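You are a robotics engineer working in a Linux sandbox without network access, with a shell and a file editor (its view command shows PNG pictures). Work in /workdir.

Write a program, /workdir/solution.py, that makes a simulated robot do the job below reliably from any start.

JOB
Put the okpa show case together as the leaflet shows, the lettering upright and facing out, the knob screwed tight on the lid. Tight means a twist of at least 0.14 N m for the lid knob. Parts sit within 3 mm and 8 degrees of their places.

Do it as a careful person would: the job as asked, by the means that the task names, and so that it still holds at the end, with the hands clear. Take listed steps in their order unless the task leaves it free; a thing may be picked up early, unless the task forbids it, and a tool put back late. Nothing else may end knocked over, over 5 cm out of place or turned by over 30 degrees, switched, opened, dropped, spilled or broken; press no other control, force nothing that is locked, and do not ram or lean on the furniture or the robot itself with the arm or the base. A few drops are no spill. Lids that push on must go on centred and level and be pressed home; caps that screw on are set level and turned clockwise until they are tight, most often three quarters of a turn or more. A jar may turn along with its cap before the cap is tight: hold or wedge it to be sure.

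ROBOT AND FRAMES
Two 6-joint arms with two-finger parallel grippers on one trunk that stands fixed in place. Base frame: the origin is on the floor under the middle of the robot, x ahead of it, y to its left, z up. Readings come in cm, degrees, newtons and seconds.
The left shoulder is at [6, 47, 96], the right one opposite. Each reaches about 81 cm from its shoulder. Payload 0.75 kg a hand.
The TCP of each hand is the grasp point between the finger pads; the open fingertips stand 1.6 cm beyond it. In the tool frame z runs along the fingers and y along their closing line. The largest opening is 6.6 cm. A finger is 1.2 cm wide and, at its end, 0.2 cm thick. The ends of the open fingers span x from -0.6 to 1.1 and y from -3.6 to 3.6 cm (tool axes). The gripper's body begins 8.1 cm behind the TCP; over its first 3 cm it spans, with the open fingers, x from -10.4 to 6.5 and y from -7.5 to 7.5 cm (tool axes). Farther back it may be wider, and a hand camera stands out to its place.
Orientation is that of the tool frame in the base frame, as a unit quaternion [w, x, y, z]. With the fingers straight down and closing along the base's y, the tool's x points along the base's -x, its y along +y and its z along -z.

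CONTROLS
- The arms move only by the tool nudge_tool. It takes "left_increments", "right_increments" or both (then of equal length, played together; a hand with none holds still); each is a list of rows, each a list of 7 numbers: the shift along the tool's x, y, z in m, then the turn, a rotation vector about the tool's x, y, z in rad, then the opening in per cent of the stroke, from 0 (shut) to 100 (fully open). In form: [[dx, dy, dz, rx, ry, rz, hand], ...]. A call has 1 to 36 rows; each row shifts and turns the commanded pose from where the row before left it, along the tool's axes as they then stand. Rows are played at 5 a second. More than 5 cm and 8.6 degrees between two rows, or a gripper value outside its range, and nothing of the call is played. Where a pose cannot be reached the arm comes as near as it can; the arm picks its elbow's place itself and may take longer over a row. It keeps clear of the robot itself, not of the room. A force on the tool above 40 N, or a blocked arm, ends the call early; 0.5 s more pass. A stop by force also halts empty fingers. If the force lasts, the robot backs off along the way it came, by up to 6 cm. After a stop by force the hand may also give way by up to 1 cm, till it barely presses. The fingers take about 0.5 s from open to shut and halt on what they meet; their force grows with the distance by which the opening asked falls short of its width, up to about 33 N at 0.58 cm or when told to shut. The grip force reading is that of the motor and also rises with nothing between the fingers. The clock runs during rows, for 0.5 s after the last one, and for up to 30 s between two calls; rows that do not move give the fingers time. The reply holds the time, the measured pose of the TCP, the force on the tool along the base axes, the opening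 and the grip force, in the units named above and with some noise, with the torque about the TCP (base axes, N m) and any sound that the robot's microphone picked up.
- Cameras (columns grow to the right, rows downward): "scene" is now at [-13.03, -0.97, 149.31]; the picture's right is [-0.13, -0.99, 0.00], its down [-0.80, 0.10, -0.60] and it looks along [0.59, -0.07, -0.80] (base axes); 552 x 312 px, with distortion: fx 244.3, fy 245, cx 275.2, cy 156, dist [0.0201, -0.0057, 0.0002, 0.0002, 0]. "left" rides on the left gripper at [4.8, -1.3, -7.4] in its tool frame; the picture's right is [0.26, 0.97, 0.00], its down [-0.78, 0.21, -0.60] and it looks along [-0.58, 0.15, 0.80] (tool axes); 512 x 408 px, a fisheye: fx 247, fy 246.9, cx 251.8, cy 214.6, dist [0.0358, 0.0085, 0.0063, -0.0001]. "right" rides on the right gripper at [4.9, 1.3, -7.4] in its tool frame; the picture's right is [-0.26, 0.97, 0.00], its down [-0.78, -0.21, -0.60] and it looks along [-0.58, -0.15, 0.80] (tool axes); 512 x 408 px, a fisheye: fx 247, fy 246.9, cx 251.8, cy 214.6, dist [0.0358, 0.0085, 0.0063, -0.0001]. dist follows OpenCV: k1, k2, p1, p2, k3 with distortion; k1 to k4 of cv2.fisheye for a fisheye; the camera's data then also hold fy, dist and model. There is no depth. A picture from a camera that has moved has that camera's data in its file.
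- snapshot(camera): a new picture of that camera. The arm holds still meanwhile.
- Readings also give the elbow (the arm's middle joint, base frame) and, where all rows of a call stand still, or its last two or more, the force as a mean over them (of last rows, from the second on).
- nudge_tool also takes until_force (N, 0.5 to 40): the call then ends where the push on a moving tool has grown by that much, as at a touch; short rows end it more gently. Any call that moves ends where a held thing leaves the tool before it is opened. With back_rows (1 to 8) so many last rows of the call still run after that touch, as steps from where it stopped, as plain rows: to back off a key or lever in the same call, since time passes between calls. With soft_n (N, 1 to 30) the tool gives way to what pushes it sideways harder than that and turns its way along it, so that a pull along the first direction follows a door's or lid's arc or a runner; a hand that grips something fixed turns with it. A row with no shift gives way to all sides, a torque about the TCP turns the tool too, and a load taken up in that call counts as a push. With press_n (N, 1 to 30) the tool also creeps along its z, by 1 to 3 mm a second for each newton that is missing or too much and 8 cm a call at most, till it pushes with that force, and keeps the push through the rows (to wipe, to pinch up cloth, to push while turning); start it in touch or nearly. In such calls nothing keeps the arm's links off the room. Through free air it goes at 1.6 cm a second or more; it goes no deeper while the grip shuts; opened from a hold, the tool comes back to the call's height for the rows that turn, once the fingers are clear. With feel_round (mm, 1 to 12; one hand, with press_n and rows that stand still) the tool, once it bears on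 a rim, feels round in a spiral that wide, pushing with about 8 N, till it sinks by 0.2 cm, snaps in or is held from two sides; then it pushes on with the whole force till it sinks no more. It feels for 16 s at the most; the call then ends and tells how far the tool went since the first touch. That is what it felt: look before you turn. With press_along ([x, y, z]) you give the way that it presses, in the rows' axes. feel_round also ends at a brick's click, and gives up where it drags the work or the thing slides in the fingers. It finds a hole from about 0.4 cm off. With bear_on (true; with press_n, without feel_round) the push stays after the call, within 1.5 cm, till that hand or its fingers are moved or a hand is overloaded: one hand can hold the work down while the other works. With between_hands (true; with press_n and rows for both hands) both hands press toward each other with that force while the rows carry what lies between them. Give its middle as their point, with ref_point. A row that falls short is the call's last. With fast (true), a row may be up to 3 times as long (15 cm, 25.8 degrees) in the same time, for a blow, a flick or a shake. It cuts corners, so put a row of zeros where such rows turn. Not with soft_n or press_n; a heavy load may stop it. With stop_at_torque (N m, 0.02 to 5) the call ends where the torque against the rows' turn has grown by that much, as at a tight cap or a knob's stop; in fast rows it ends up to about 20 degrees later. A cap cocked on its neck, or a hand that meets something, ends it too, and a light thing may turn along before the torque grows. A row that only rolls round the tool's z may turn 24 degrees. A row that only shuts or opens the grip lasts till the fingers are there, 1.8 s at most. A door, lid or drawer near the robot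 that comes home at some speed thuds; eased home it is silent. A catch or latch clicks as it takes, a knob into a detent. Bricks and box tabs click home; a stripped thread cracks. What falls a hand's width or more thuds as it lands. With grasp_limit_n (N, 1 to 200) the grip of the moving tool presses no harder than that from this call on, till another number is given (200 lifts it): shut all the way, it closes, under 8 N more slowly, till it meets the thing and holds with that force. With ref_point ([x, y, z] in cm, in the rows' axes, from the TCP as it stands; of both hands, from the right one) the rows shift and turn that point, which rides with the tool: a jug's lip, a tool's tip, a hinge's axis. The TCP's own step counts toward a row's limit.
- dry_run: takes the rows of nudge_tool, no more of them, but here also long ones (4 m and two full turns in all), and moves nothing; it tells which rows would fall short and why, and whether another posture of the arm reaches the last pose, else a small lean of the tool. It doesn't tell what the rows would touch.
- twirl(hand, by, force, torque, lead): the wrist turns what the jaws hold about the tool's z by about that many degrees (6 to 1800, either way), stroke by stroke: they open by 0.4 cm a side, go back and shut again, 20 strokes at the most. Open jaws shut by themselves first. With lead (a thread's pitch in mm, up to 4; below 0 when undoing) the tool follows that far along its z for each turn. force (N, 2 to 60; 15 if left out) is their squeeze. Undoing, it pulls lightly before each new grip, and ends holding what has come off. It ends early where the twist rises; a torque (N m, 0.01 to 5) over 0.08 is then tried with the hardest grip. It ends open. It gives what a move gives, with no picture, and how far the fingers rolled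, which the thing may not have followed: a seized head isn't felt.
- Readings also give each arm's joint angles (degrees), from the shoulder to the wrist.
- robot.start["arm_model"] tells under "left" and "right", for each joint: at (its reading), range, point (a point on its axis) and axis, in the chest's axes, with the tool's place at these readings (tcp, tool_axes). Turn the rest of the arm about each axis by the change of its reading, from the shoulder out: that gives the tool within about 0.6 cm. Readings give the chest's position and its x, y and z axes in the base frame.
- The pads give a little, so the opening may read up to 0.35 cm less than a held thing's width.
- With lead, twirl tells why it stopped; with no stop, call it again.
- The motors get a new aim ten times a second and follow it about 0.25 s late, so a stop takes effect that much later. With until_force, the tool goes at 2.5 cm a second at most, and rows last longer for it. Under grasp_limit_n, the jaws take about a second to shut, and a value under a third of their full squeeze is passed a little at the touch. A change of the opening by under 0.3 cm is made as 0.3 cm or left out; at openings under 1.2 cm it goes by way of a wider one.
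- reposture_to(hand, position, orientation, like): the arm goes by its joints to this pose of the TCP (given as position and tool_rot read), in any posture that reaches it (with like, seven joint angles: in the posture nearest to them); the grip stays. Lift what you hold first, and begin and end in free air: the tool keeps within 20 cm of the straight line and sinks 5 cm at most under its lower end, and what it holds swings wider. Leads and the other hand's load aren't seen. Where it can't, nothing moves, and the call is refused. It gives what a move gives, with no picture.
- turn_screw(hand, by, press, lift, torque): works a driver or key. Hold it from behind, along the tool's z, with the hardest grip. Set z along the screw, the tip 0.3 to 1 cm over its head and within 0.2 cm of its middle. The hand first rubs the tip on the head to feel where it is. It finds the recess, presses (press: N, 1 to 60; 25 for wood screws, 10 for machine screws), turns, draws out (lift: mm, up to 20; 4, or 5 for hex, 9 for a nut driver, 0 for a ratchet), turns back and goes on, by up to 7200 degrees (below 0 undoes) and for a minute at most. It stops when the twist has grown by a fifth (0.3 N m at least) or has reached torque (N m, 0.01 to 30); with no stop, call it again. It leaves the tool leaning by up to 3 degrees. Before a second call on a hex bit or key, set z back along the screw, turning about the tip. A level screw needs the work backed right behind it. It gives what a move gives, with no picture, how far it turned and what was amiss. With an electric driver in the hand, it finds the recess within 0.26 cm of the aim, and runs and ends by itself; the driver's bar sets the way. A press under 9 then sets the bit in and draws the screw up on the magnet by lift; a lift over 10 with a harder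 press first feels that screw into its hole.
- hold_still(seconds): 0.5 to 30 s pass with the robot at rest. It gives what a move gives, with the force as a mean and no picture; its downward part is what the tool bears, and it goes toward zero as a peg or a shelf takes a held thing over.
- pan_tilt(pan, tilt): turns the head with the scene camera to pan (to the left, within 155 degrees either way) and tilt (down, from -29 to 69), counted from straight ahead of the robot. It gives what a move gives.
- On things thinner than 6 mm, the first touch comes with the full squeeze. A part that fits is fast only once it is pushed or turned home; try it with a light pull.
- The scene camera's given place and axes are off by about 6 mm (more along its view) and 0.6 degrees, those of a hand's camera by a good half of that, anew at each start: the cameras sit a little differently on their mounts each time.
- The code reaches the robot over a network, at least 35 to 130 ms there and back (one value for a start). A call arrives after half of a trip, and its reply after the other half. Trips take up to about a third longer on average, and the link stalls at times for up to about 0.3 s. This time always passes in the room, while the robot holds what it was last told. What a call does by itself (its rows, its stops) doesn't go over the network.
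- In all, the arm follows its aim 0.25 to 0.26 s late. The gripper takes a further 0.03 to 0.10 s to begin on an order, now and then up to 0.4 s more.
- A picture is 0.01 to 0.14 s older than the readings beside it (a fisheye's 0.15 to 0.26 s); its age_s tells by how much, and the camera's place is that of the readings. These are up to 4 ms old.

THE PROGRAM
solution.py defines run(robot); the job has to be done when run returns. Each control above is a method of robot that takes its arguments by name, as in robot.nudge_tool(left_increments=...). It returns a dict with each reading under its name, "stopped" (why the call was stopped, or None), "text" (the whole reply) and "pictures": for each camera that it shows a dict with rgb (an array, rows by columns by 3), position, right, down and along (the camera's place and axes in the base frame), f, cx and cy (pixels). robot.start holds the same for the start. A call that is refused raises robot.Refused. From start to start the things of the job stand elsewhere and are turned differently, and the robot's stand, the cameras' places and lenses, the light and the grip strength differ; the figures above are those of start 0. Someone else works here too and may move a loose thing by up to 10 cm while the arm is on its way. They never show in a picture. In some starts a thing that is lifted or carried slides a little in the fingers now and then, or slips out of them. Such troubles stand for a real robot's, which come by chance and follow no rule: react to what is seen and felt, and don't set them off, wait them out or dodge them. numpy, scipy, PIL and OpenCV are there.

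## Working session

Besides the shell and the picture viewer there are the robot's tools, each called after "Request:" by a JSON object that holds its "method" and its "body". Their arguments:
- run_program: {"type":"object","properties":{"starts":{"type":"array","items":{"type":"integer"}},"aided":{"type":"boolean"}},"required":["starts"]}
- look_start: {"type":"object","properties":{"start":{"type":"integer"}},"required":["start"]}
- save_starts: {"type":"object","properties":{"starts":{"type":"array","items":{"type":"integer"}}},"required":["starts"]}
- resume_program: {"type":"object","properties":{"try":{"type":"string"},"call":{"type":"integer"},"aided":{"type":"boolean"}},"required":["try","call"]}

Start 0 reads:
t: 0.0
left_position: [34.83, 69.19, 106.98]
left_tool_rot: [-0.01, -0.001, 1.0, -0.008]
left_contact_force: [0.5, 0.2, -0.6]
left_ft_torque: [0.04, 0.01, 0.0]
left_opening: 6.61
left_gripper_force: 0.1
left_joint angles: [-37.5, 1.8, 0.0, 86.0, -0.1, 93.7, -37.4]
left_elbow: [11.5, 51.2, 125.79]
right_position: [23.69, -66.8, 104.5]
right_tool_rot: [-0.008, 0.0, 1.0, 0.007]
right_contact_force: [0.0, 0.2, 1.0]
right_ft_torque: [0.0, -0.01, 0.0]
right_opening: 6.61
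right_gripper_force: 0.1
right_joint angles: [-48.1, -16.8, 0.0, 110.6, -0.2, 87.4, -48.1]
right_elbow: [4.01, -44.82, 126.39]
chest position: [0.02, -0.01, 95.98]
chest axes: [[1.0, 0.0, 0.0], [0.0, 1.0, 0.0], [0.0, 0.0, 1.0]]
head pan, tilt: [-7.2, 53.3]
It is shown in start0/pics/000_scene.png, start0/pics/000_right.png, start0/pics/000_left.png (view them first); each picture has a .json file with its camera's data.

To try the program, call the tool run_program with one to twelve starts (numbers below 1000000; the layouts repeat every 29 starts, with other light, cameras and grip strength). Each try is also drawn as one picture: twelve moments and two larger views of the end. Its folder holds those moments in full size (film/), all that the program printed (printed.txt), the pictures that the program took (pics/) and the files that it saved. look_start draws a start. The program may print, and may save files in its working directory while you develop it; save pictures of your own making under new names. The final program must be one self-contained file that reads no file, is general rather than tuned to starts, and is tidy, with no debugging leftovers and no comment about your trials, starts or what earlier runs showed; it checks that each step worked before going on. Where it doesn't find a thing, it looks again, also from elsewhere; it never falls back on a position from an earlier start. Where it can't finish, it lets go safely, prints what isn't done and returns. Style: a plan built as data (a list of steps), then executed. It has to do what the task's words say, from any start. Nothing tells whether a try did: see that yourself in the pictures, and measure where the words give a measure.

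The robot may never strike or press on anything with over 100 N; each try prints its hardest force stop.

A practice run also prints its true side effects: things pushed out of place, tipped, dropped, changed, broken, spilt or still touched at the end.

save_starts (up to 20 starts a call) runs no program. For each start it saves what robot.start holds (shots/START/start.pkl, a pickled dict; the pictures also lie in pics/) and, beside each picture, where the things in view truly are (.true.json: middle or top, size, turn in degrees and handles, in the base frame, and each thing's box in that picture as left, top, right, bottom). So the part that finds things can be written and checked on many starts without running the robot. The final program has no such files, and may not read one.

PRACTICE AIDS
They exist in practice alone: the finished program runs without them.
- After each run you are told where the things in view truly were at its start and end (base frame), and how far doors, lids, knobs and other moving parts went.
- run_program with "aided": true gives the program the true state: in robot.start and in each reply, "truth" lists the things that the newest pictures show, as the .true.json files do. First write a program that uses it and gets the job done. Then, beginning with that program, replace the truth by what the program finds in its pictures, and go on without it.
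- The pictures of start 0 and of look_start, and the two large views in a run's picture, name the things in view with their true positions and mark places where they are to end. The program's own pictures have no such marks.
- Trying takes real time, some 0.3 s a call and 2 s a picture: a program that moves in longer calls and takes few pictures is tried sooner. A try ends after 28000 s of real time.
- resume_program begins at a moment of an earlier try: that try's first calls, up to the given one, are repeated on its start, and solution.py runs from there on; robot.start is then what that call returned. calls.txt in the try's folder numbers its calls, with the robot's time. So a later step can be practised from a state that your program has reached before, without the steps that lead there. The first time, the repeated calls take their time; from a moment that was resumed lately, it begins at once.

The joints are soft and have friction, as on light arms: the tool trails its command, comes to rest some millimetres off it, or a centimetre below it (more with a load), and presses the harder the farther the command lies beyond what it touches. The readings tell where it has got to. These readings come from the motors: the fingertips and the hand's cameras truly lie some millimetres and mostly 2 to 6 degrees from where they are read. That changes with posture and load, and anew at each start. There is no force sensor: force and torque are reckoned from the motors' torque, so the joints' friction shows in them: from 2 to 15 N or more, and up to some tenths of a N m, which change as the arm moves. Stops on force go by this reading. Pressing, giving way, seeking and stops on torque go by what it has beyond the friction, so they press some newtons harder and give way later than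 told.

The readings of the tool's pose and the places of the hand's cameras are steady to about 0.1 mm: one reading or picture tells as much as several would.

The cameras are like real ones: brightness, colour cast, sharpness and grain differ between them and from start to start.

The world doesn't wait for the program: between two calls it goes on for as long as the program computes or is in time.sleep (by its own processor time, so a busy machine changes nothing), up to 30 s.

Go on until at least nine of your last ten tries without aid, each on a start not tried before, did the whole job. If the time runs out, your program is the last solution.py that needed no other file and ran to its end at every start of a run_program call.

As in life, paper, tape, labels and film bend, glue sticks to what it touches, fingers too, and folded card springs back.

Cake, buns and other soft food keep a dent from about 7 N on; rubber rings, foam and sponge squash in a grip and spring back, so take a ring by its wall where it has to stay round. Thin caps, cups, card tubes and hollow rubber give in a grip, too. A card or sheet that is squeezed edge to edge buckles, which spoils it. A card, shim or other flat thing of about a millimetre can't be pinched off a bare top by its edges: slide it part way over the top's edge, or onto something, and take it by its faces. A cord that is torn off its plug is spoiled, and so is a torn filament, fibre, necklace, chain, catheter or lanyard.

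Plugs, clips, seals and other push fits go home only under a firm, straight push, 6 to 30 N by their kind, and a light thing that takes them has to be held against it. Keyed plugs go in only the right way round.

```bash
cd /workdir; ls -laR . | head -50; cat start0/pics/*.json; nproc; free -g; python3 -V
```

```text
.:
total 16
drwxr-xr-x  4 agent agent 4096 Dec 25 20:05 .
drwxr-xr-x 22 root  root  4096 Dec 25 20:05 ..
drwxr-xr-x  2 agent agent 4096 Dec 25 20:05 pics
drwxr-xr-x  3 agent agent 4096 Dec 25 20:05 start0

./pics:
total 8
drwxr-xr-x 2 agent agent 4096 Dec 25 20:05 .
drwxr-xr-x 4 agent agent 4096 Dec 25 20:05 ..

./start0:
total 12
drwxr-xr-x 3 agent agent 4096 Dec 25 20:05 .
drwxr-xr-x 4 agent agent 4096 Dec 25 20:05 ..
drwxr-xr-x 2 agent agent 4096 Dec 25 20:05 pics

./start0/pics:
total 748
drwxr-xr-x 2 agent agent   4096 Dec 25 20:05 .
drwxr-xr-x 3 agent agent   4096 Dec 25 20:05 ..
-rw-r--r-- 1 agent agent    271 Jan  1  1970 000_left.json
-rw-r--r-- 1 agent agent 239633 Jan  1  1970 000_left.png
-rw-r--r-- 1 agent agent    273 Jan  1  1970 000_right.json
-rw-r--r-- 1 agent agent 270858 Jan  1  1970 000_right.png
-rw-r--r-- 1 agent agent    274 Jan  1  1970 000_scene.json
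-rw-r--r-- 1 agent agent 227818 Jan  1  1970 000_scene.png
{"position": [30.03, 67.92, 114.56], "right": [-0.2591, 0.9658, -0.0097], "down": [0.7874, 0.217, 0.577], "along": [0.5594, 0.1419, -0.8167], "f": 247.0, "cx": 251.8, "cy": 214.6, "fy": 246.9, "dist": [0.0358, 0.0085, 0.0063, -0.0001], "model": "fisheye", "age_s": 0.217}{"position": [18.95, -65.67, 111.96], "right": [0.2564, 0.9665, 0.0087], "down": [0.7845, -0.2134, 0.5822], "along": [0.5646, -0.1425, -0.813], "f": 247.0, "cx": 251.8, "cy": 214.6, "fy": 246.9, "dist": [0.0358, 0.0085, 0.0063, -0.0001], "model": "fisheye", "age_s": 0.182}{"position": [-13.03, -0.97, 149.31], "right": [-0.1254, -0.9921, 0.0], "down": [-0.7952, 0.1005, -0.598], "along": [0.5933, -0.075, -0.8015], "f": 244.3, "cx": 275.2, "cy": 156.0, "fy": 245.0, "dist": [0.0201, -0.0057, 0.0002, 0.0002, 0], "model": "radial", "age_s": 0.094}2
               total        used        free      shared  buff/cache   available
Mem:               3           0           3           0           0           3
Swap:              0           0           0
Python 3.13.15
```

View /workdir/start0/pics/000_scene.png

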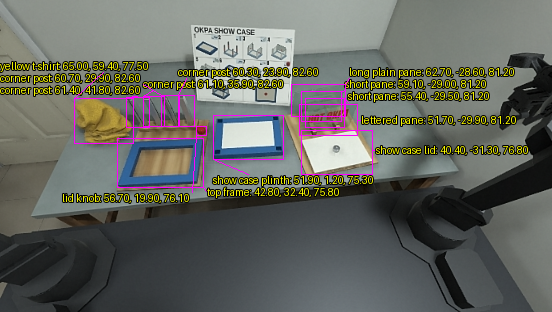

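View /workdir/start0/pics/000_right.png

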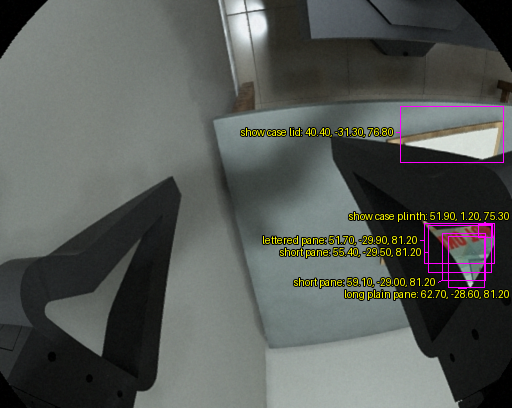

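View /workdir/start0/pics/000_left.png

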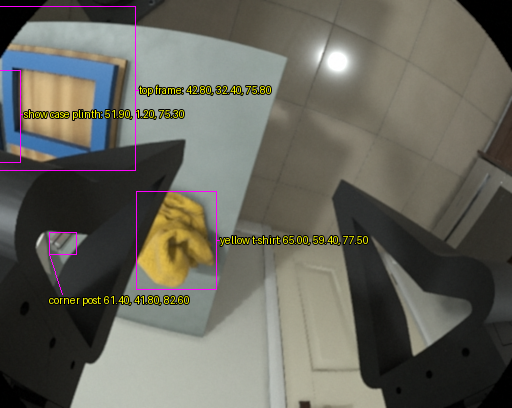

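Request:
{"method": "save_starts", "body": {"starts": [0,1,2,3,4,5,6,7,8,9,10,11,12,13,14,15,16,17,18,19]}}

```text
shots/0: start.pkl, pics/000_scene.true.json, pics/000_right.true.json, pics/000_left.true.json
shots/1: start.pkl, pics/000_scene.true.json, pics/000_right.true.json, pics/000_left.true.json
shots/2: start.pkl, pics/000_scene.true.json, pics/000_right.true.json, pics/000_left.true.json
shots/3: start.pkl, pics/000_scene.true.json, pics/000_right.true.json, pics/000_left.true.json
shots/4: start.pkl, pics/000_scene.true.json, pics/000_right.true.json, pics/000_left.true.json
shots/5: start.pkl, pics/000_scene.true.json, pics/000_right.true.json, pics/000_left.true.json
shots/6: start.pkl, pics/000_scene.true.json, pics/000_right.true.json, pics/000_left.true.json
shots/7: start.pkl, pics/000_scene.true.json, pics/000_right.true.json, pics/000_left.true.json
shots/8: start.pkl, pics/000_scene.true.json, pics/000_right.true.json, pics/000_left.true.json
shots/9: start.pkl, pics/000_scene.true.json, pics/000_right.true.json, pics/000_left.true.json
shots/10: start.pkl, pics/000_scene.true.json, pics/000_right.true.json, pics/000_left.true.json
shots/11: start.pkl, pics/000_scene.true.json, pics/000_right.true.json, pics/000_left.true.json
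shots/12: start.pkl, pics/000_scene.true.json, pics/000_right.true.json, pics/000_left.true.json
shots/13: start.pkl, pics/000_scene.true.json, pics/000_right.true.json, pics/000_left.true.json
shots/14: start.pkl, pics/000_scene.true.json, pics/000_right.true.json, pics/000_left.true.json
shots/15: start.pkl, pics/000_scene.true.json, pics/000_right.true.json, pics/000_left.true.json
shots/16: start.pkl, pics/000_scene.true.json, pics/000_right.true.json, pics/000_left.true.json
shots/17: start.pkl, pics/000_scene.true.json, pics/000_right.true.json, pics/000_left.true.json
shots/18: start.pkl, pics/000_scene.true.json, pics/000_right.true.json, pics/000_left.true.json
shots/19: start.pkl, pics/000_scene.true.json, pics/000_right.true.json, pics/000_left.true.json
```

Request:
{"method": "look_start", "body": {"start": 1}}

```text
t: 0.0
left_position: [34.92, 4.68, 99.12]
left_tool_rot: [-0.007, 0.003, 1.0, 0.01]
left_contact_force: [0.0, -0.4, -0.1]
left_ft_torque: [0.06, -0.01, 0.03]
left_opening: 6.59
left_gripper_force: 0.0
left_joint angles: [55.6, 34.2, 0.0, 52.7, 0.0, 94.5, 55.3]
left_elbow: [18.3, 29.02, 117.48]
right_position: [34.72, -23.31, 104.79]
right_tool_rot: [-0.008, -0.002, 1.0, -0.005]
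right_contact_force: [0.5, -0.4, -0.5]
right_ft_torque: [0.02, 0.0, 0.01]
right_opening: 6.59
right_gripper_force: 0.1
right_joint angles: [39.5, 3.2, 0.0, 88.5, 0.1, 89.5, 39.3]
right_elbow: [11.91, -42.2, 125.6]
chest position: [0.01, -0.0, 96.01]
chest axes: [[1.0, 0.0004, 0.0], [-0.0004, 1.0, 0.0], [0.0, 0.0, 1.0]]
head pan, tilt: [-11.1, 43.9]
pictures: runs/002_start1/pics/000_scene.png, runs/002_start1/pics/000_right.png, runs/002_start1/pics/000_left.png
```

```bash
cd /workdir; ls shots/0 shots/0/pics; cat shots/0/pics/000_scene.true.json; echo; python3 -c "
import pickle
s=pickle.load(open('shots/0/start.pkl','rb'))
for k,v in s.items():
    if k=='pictures':
        for c,p in v.items(): print(c,{kk:(vv if kk!='rgb' else vv.shape) for kk,vv in p.items()})
    else: print(k,repr(v))
"
```

```text
shots/0:
pics
start.pkl

shots/0/pics:
000_left.json
000_left.png
000_left.true.json
000_right.json
000_right.png
000_right.true.json
000_scene.json
000_scene.png
000_scene.true.json
{"time_s": 0.0, "things": [{"name": "show case plinth", "centre": [51.9, 1.2, 75.3], "size": [26.0, 19.0, 2.7], "yaw": -93.0, "tilt": 0, "foot_top_z": [74.0, 76.7], "box": [213, 115, 283, 159]}, {"name": "corner post", "centre": [61.4, 41.8, 82.6], "size": [2.0, 2.0, 15.5], "yaw": 87.0, "tilt": 0, "foot_top_z": [74.9, 90.4], "box": [126, 97, 149, 127]}, {"name": "corner post", "centre": [61.1, 35.9, 82.6], "size": [2.0, 2.0, 15.5], "yaw": -93.0, "tilt": 0, "foot_top_z": [74.9, 90.4], "box": [143, 96, 164, 126]}, {"name": "corner post", "centre": [60.7, 29.9, 82.6], "size": [2.0, 2.0, 15.5], "yaw": 177.0, "tilt": 0, "foot_top_z": [74.9, 90.4], "box": [161, 95, 179, 126]}, {"name": "corner post", "centre": [60.3, 23.9, 82.6], "size": [2.0, 2.0, 15.5], "yaw": -3.0, "tilt": 0, "foot_top_z":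 [74.9, 90.4], "box": [178, 95, 194, 126]}, {"name": "top frame", "centre": [42.8, 32.4, 75.8], "size": [26.0, 19.0, 1.8], "yaw": -93.0, "tilt": 0, "foot_top_z": [74.9, 76.7], "box": [117, 138, 203, 187]}, {"name": "lettered pane", "centre": [51.7, -29.9, 81.2], "size": [21.8, 0.3, 12.6], "yaw": -83.0, "tilt": 0, "foot_top_z": [74.9, 87.5], "box": [299, 104, 357, 135]}, {"name": "short pane", "centre": [55.4, -29.5, 81.2], "size": [14.8, 0.3, 12.6], "yaw": -83.0, "tilt": 0, "foot_top_z": [74.9, 87.5], "box": [305, 98, 344, 127]}, {"name": "short pane", "centre": [59.1, -29.0, 81.2], "size": [14.8, 0.3, 12.6], "yaw": -83.0, "tilt": 0, "foot_top_z": [74.9, 87.5], "box": [301, 91, 341, 121]}, {"name": "long plain pane", "centre": [62.7, -28.6, 81.2], "size": [21.8, 0.3, 12.6], "yaw": -83.0, "tilt": 0, "foot_top_z": [74.9, 87.5], "box": [291, 84, 345, 116]}, {"name": "show case lid", "centre": [40.4, -31.3, 76.8], "size": [22.4, 15.4, 3.8], "yaw": -83.0, "tilt": 0, "foot_top_z": [74.9, 78.7], "box": [301, 130, 372, 174]}, {"name": "lid knob", "centre": [56.7, 19.9, 76.1], "size": [3.4, 3.2, 2.4], "yaw": -6.0, "tilt": 0, "foot_top_z": [74.9, 77.3], "box": [196, 126, 206, 135]}, {"name": "yellow t-shirt", "centre": [65.0, 59.4, 77.5], "corners": [[56.5, 63.2, 75.0], [58.2, 48.6, 74.4], [75.0, 56.6, 74.6], [71.3, 69.6, 74.7]], "top_z": 86.7, "own_corners": [[64.5, 51.3, 74.2], [62.7, 58.9, 74.1], [74.8, 61.0, 74.1], [57.7, 53.3, 74.3]], "lies_open": 0.17, "neck": [70.3, 68.6, 74.2], "box": [74, 98, 133, 143]}]}
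stopped None
text 't: 0.0\nleft_position: [34.83, 69.19, 106.98]\nleft_tool_rot: [-0.01, -0.001, 1.0, -0.008]\nleft_contact_force: [0.5, 0.2, -0.6]\nleft_ft_torque: [0.04, 0.01, 0.0]\nleft_opening: 6.61\nleft_gripper_force: 0.1\nleft_joint angles: [-37.5, 1.8, 0.0, 86.0, -0.1, 93.7, -37.4]\nleft_elbow: [11.5, 51.2, 125.79]\nright_position: [23.69, -66.8, 104.5]\nright_tool_rot: [-0.008, 0.0, 1.0, 0.007]\nright_contact_force: [0.0, 0.2, 1.0]\nright_ft_torque: [0.0, -0.01, 0.0]\nright_opening: 6.61\nright_gripper_force: 0.1\nright_joint angles: [-48.1, -16.8, 0.0, 110.6, -0.2, 87.4, -48.1]\nright_elbow: [4.01, -44.82, 126.39]\nchest position: [0.02, -0.01, 95.98]\nchest axes: [[1.0, 0.0, 0.0], [0.0, 1.0, 0.0], [0.0, 0.0, 1.0]]\nhead pan, tilt: [-7.2, 53.3]'
t 0.0
left_position [34.83, 69.19, 106.98]
left_tool_rot [-0.01, -0.001, 1.0, -0.008]
left_contact_force [0.5, 0.2, -0.6]
left_ft_torque [0.04, 0.01, 0.0]
left_opening 6.61
left_gripper_force 0.1
left_joint angles [-37.5, 1.8, 0.0, 86.0, -0.1, 93.7, -37.4]
left_elbow [11.5, 51.2, 125.79]
right_position [23.69, -66.8, 104.5]
right_tool_rot [-0.008, 0.0, 1.0, 0.007]
right_contact_force [0.0, 0.2, 1.0]
right_ft_torque [0.0, -0.01, 0.0]
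right_opening 6.61
right_gripper_force 0.1
right_joint angles [-48.1, -16.8, 0.0, 110.6, -0.2, 87.4, -48.1]
right_elbow [4.01, -44.82, 126.39]
chest position [0.02, -0.01, 95.98]
chest axes [[1.0, 0.0, 0.0], [0.0, 1.0, 0.0], [0.0, 0.0, 1.0]]
head pan, tilt [-7.2, 53.3]
scene {'position': array([-13.03,  -0.97, 149.31]), 'right': array([-0.1254, -0.9921,  0.    ]), 'down': array([-0.7952,  0.1005, -0.598 ]), 'along': array([ 0.5933, -0.075 , -0.8015]), 'f': 244.3, 'cx': 275.2, 'cy': 156.0, 'fy': 245.0, 'dist': array([ 0.0201, -0.0057,  0.0002,  0.0002,  0.    ]), 'model': 'radial', 'age_s': 0.094, 'rgb': (312, 552, 3)}
right {'position': array([ 18.95, -65.67, 111.96]), 'right': array([0.2564, 0.9665, 0.0087]), 'down': array([ 0.7845, -0.2134,  0.5822]), 'along': array([ 0.5646, -0.1425, -0.813 ]), 'f': 247.0, 'cx': 251.8, 'cy': 214.6, 'fy': 246.9, 'dist': array([ 0.0358,  0.0085,  0.0063, -0.0001]), 'model': 'fisheye', 'age_s': 0.182, 'rgb': (408, 512, 3)}
left {'position': array([ 30.03,  67.92, 114.56]), 'right': array([-0.2591,  0.9658, -0.0097]), 'down': array([0.7874, 0.217 , 0.577 ]), 'along': array([ 0.5594,  0.1419, -0.8167]), 'f': 247.0, 'cx': 251.8, 'cy': 214.6, 'fy': 246.9, 'dist': array([ 0.0358,  0.0085,  0.0063, -0.0001]), 'model': 'fisheye', 'age_s': 0.217, 'rgb': (408, 512, 3)}
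arm_model {'left': {'at': [-37.53, 1.82, 0.0, 86.0, -0.06, 93.71, -37.42], 'range': [[-175.0, 175.0], [-104.0, 70.0], [0.0, 0.0], [2.0, 178.0], [-175.0, 175.0], [-105.0, 126.0], [-175.0, 175.0]], 'point': [[6.0, 47.0, -4.8], [6.0, 47.0, 0.0], [6.0, 47.0, 0.0], [11.48, 51.21, 29.8], [27.33, 63.38, 30.56], [35.25, 69.47, 30.94], [35.02, 69.3, 20.47]], 'axis': [[0.0, 0.0, -1.0], [-0.6091, 0.7931, 0.0], [0.0, 0.0, 0.0], [-0.6091, 0.7931, 0.0], [-0.7925, -0.6087, -0.0381], [-0.6091, 0.7931, 0.001], [0.0217, 0.0154, 0.9996]], 'slides': [False, False, False, False, False, False, False], 'tcp': [34.82, 69.16, 10.97], 'tool_axes': [[-0.9998, -0.0025, 0.021], [-0.0028, 0.9999, -0.0153], [-0.0209, -0.0154, -0.9997]]}, 'right': {'at': [-48.11, -16.82, 0.0, 110.59, -0.16, 87.39, -48.12], 'range': [[-175.0, 175.0], [-104.0, 70.0], [0.0, 0.0], [2.0, 178.0], [-175.0, 175.0], [-105.0, 126.0], [-175.0, 175.0]], 'point': [[6.0, -47.0, -4.81], [6.0, -47.0, 0.0], [6.0, -47.0, 0.0], [4.01, -44.78, 30.44], [17.34, -59.64, 29.12], [24.0, -67.07, 28.47], [23.83, -66.93, 17.99]], 'axis': [[0.0, 0.0, 1.0], [0.7444, 0.6677, 0.0], [0.0, 0.0, 0.0], [0.7444, 0.6677, 0.0], [0.6663, -0.7428, -0.0658], [0.7443, 0.6679, -0.0028], [-0.0157, 0.0133, -0.9998]], 'slides': [False, False, False, False, False, False, False], 'tcp': [23.69, -66.8, 8.49], 'tool_axes': [[-0.9999, 0.0004, 0.0149], [0.0006, 0.9999, 0.0133], [-0.0149, 0.0133, -0.9998]]}}
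```

```bash
cd /workdir; python3 -c "
from PIL import Image
ims=[Image.open(f'shots/{i}/pics/000_scene.png') for i in range(20)]
for k in range(2):
    W=Image.new('RGB',(552*3,312*4))
    for j,im in enumerate(ims[k*10:k*10+10]): W.paste(im,((j%3)*552,(j//3)*312))
    W.save(f'pics/sheet{k}.png')
ims[0].crop((60,10,400,210)).resize((1700,1000),Image.LANCZOS).save('pics/s0.png')
"
```

```text
(no output)
```

View /workdir/pics/sheet0.png

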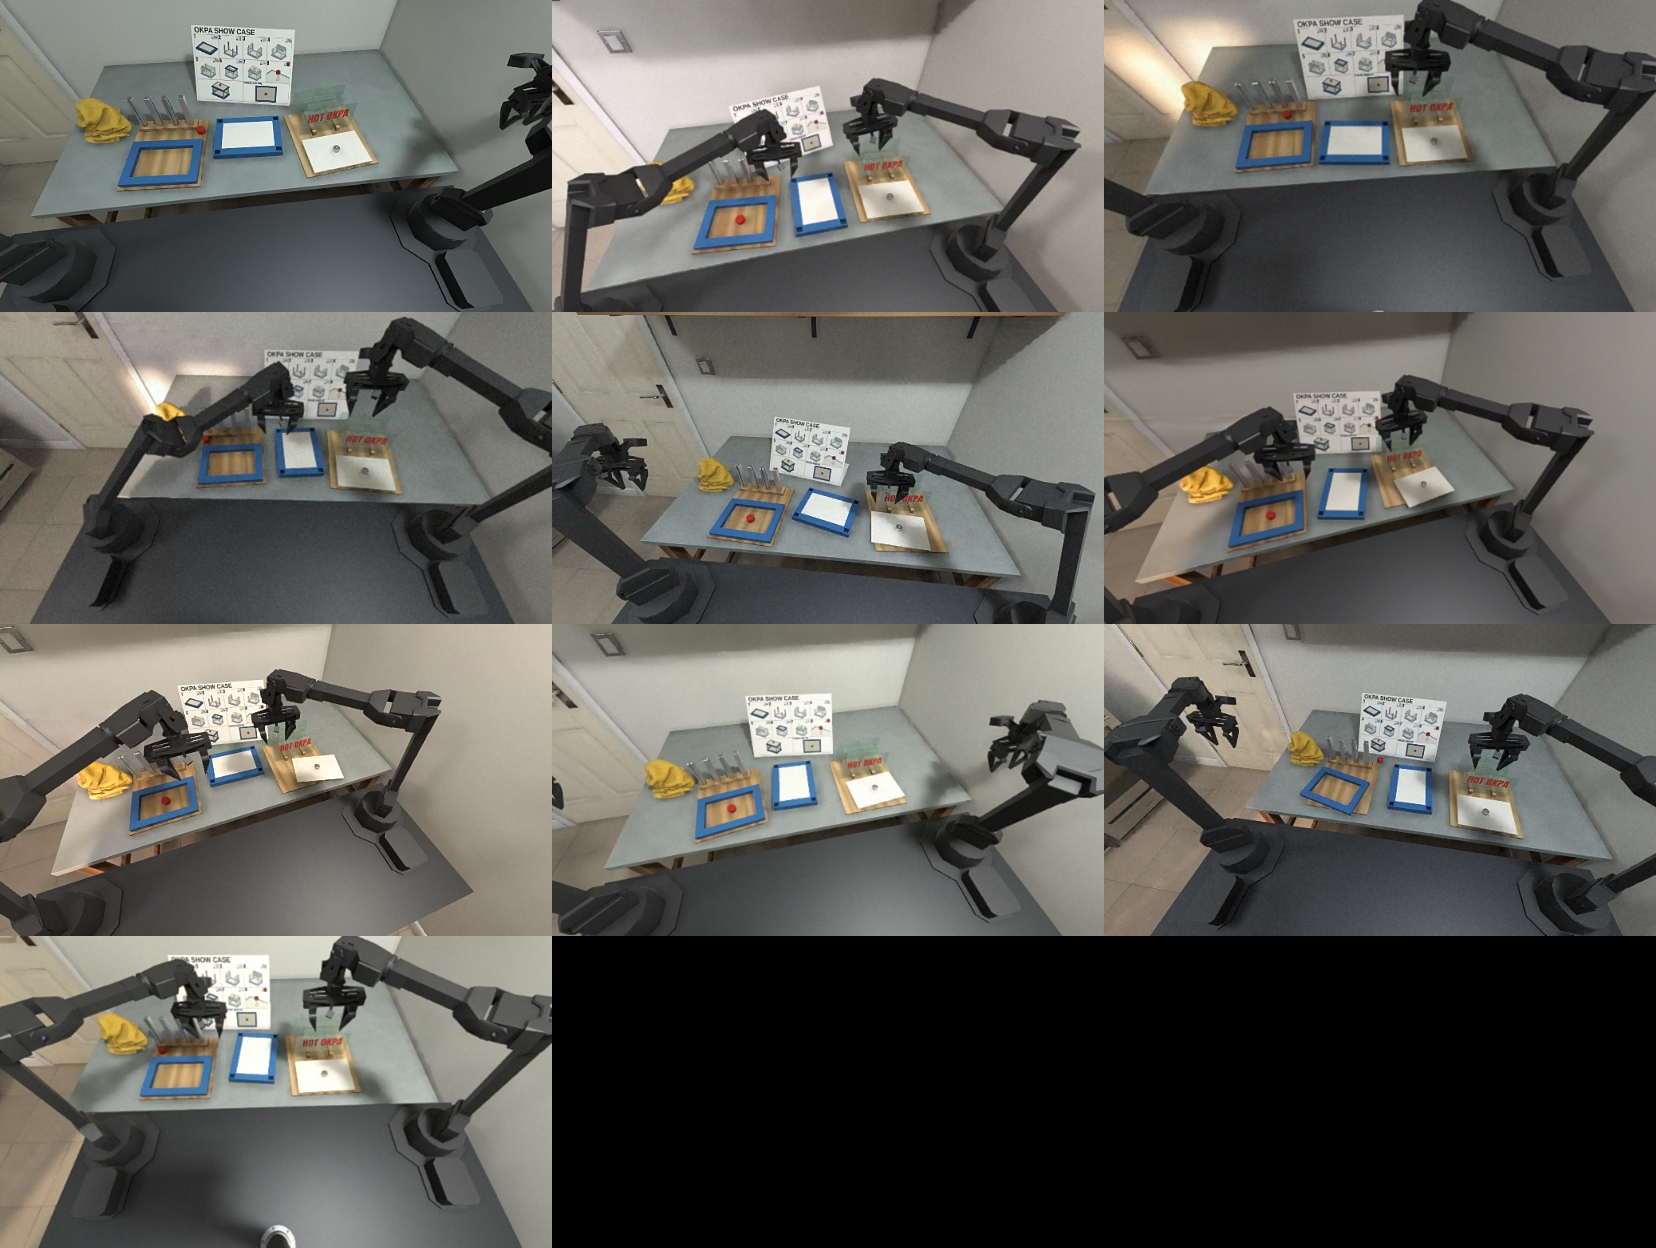

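View /workdir/pics/s0.png

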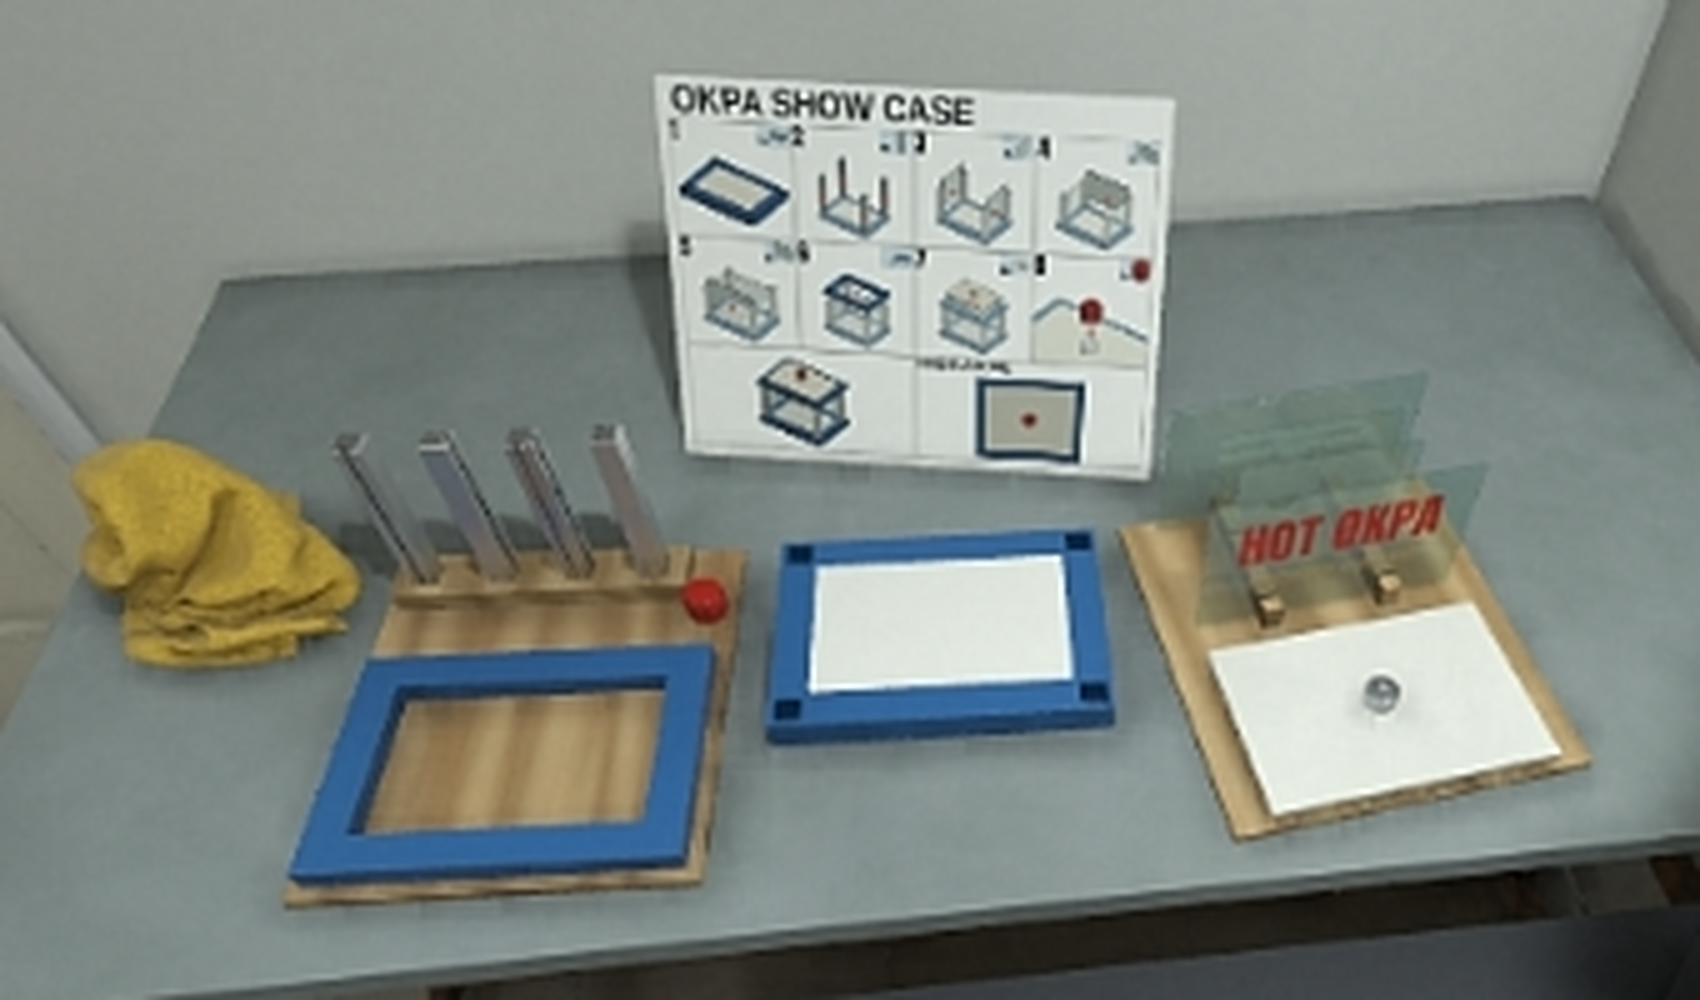

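Request:
{"method": "save_starts", "body": {"starts": [20,21,22,23,24,25,26,27,28]}}

```text
shots/20: start.pkl, pics/000_scene.true.json, pics/000_right.true.json, pics/000_left.true.json
shots/21: start.pkl, pics/000_scene.true.json, pics/000_right.true.json, pics/000_left.true.json
shots/22: start.pkl, pics/000_scene.true.json, pics/000_right.true.json, pics/000_left.true.json
shots/23: start.pkl, pics/000_scene.true.json, pics/000_right.true.json, pics/000_left.true.json
shots/24: start.pkl, pics/000_scene.true.json, pics/000_right.true.json, pics/000_left.true.json
shots/25: start.pkl, pics/000_scene.true.json, pics/000_right.true.json, pics/000_left.true.json
shots/26: start.pkl, pics/000_scene.true.json, pics/000_right.true.json, pics/000_left.true.json
shots/27: start.pkl, pics/000_scene.true.json, pics/000_right.true.json, pics/000_left.true.json
shots/28: start.pkl, pics/000_scene.true.json, pics/000_right.true.json, pics/000_left.true.json
```

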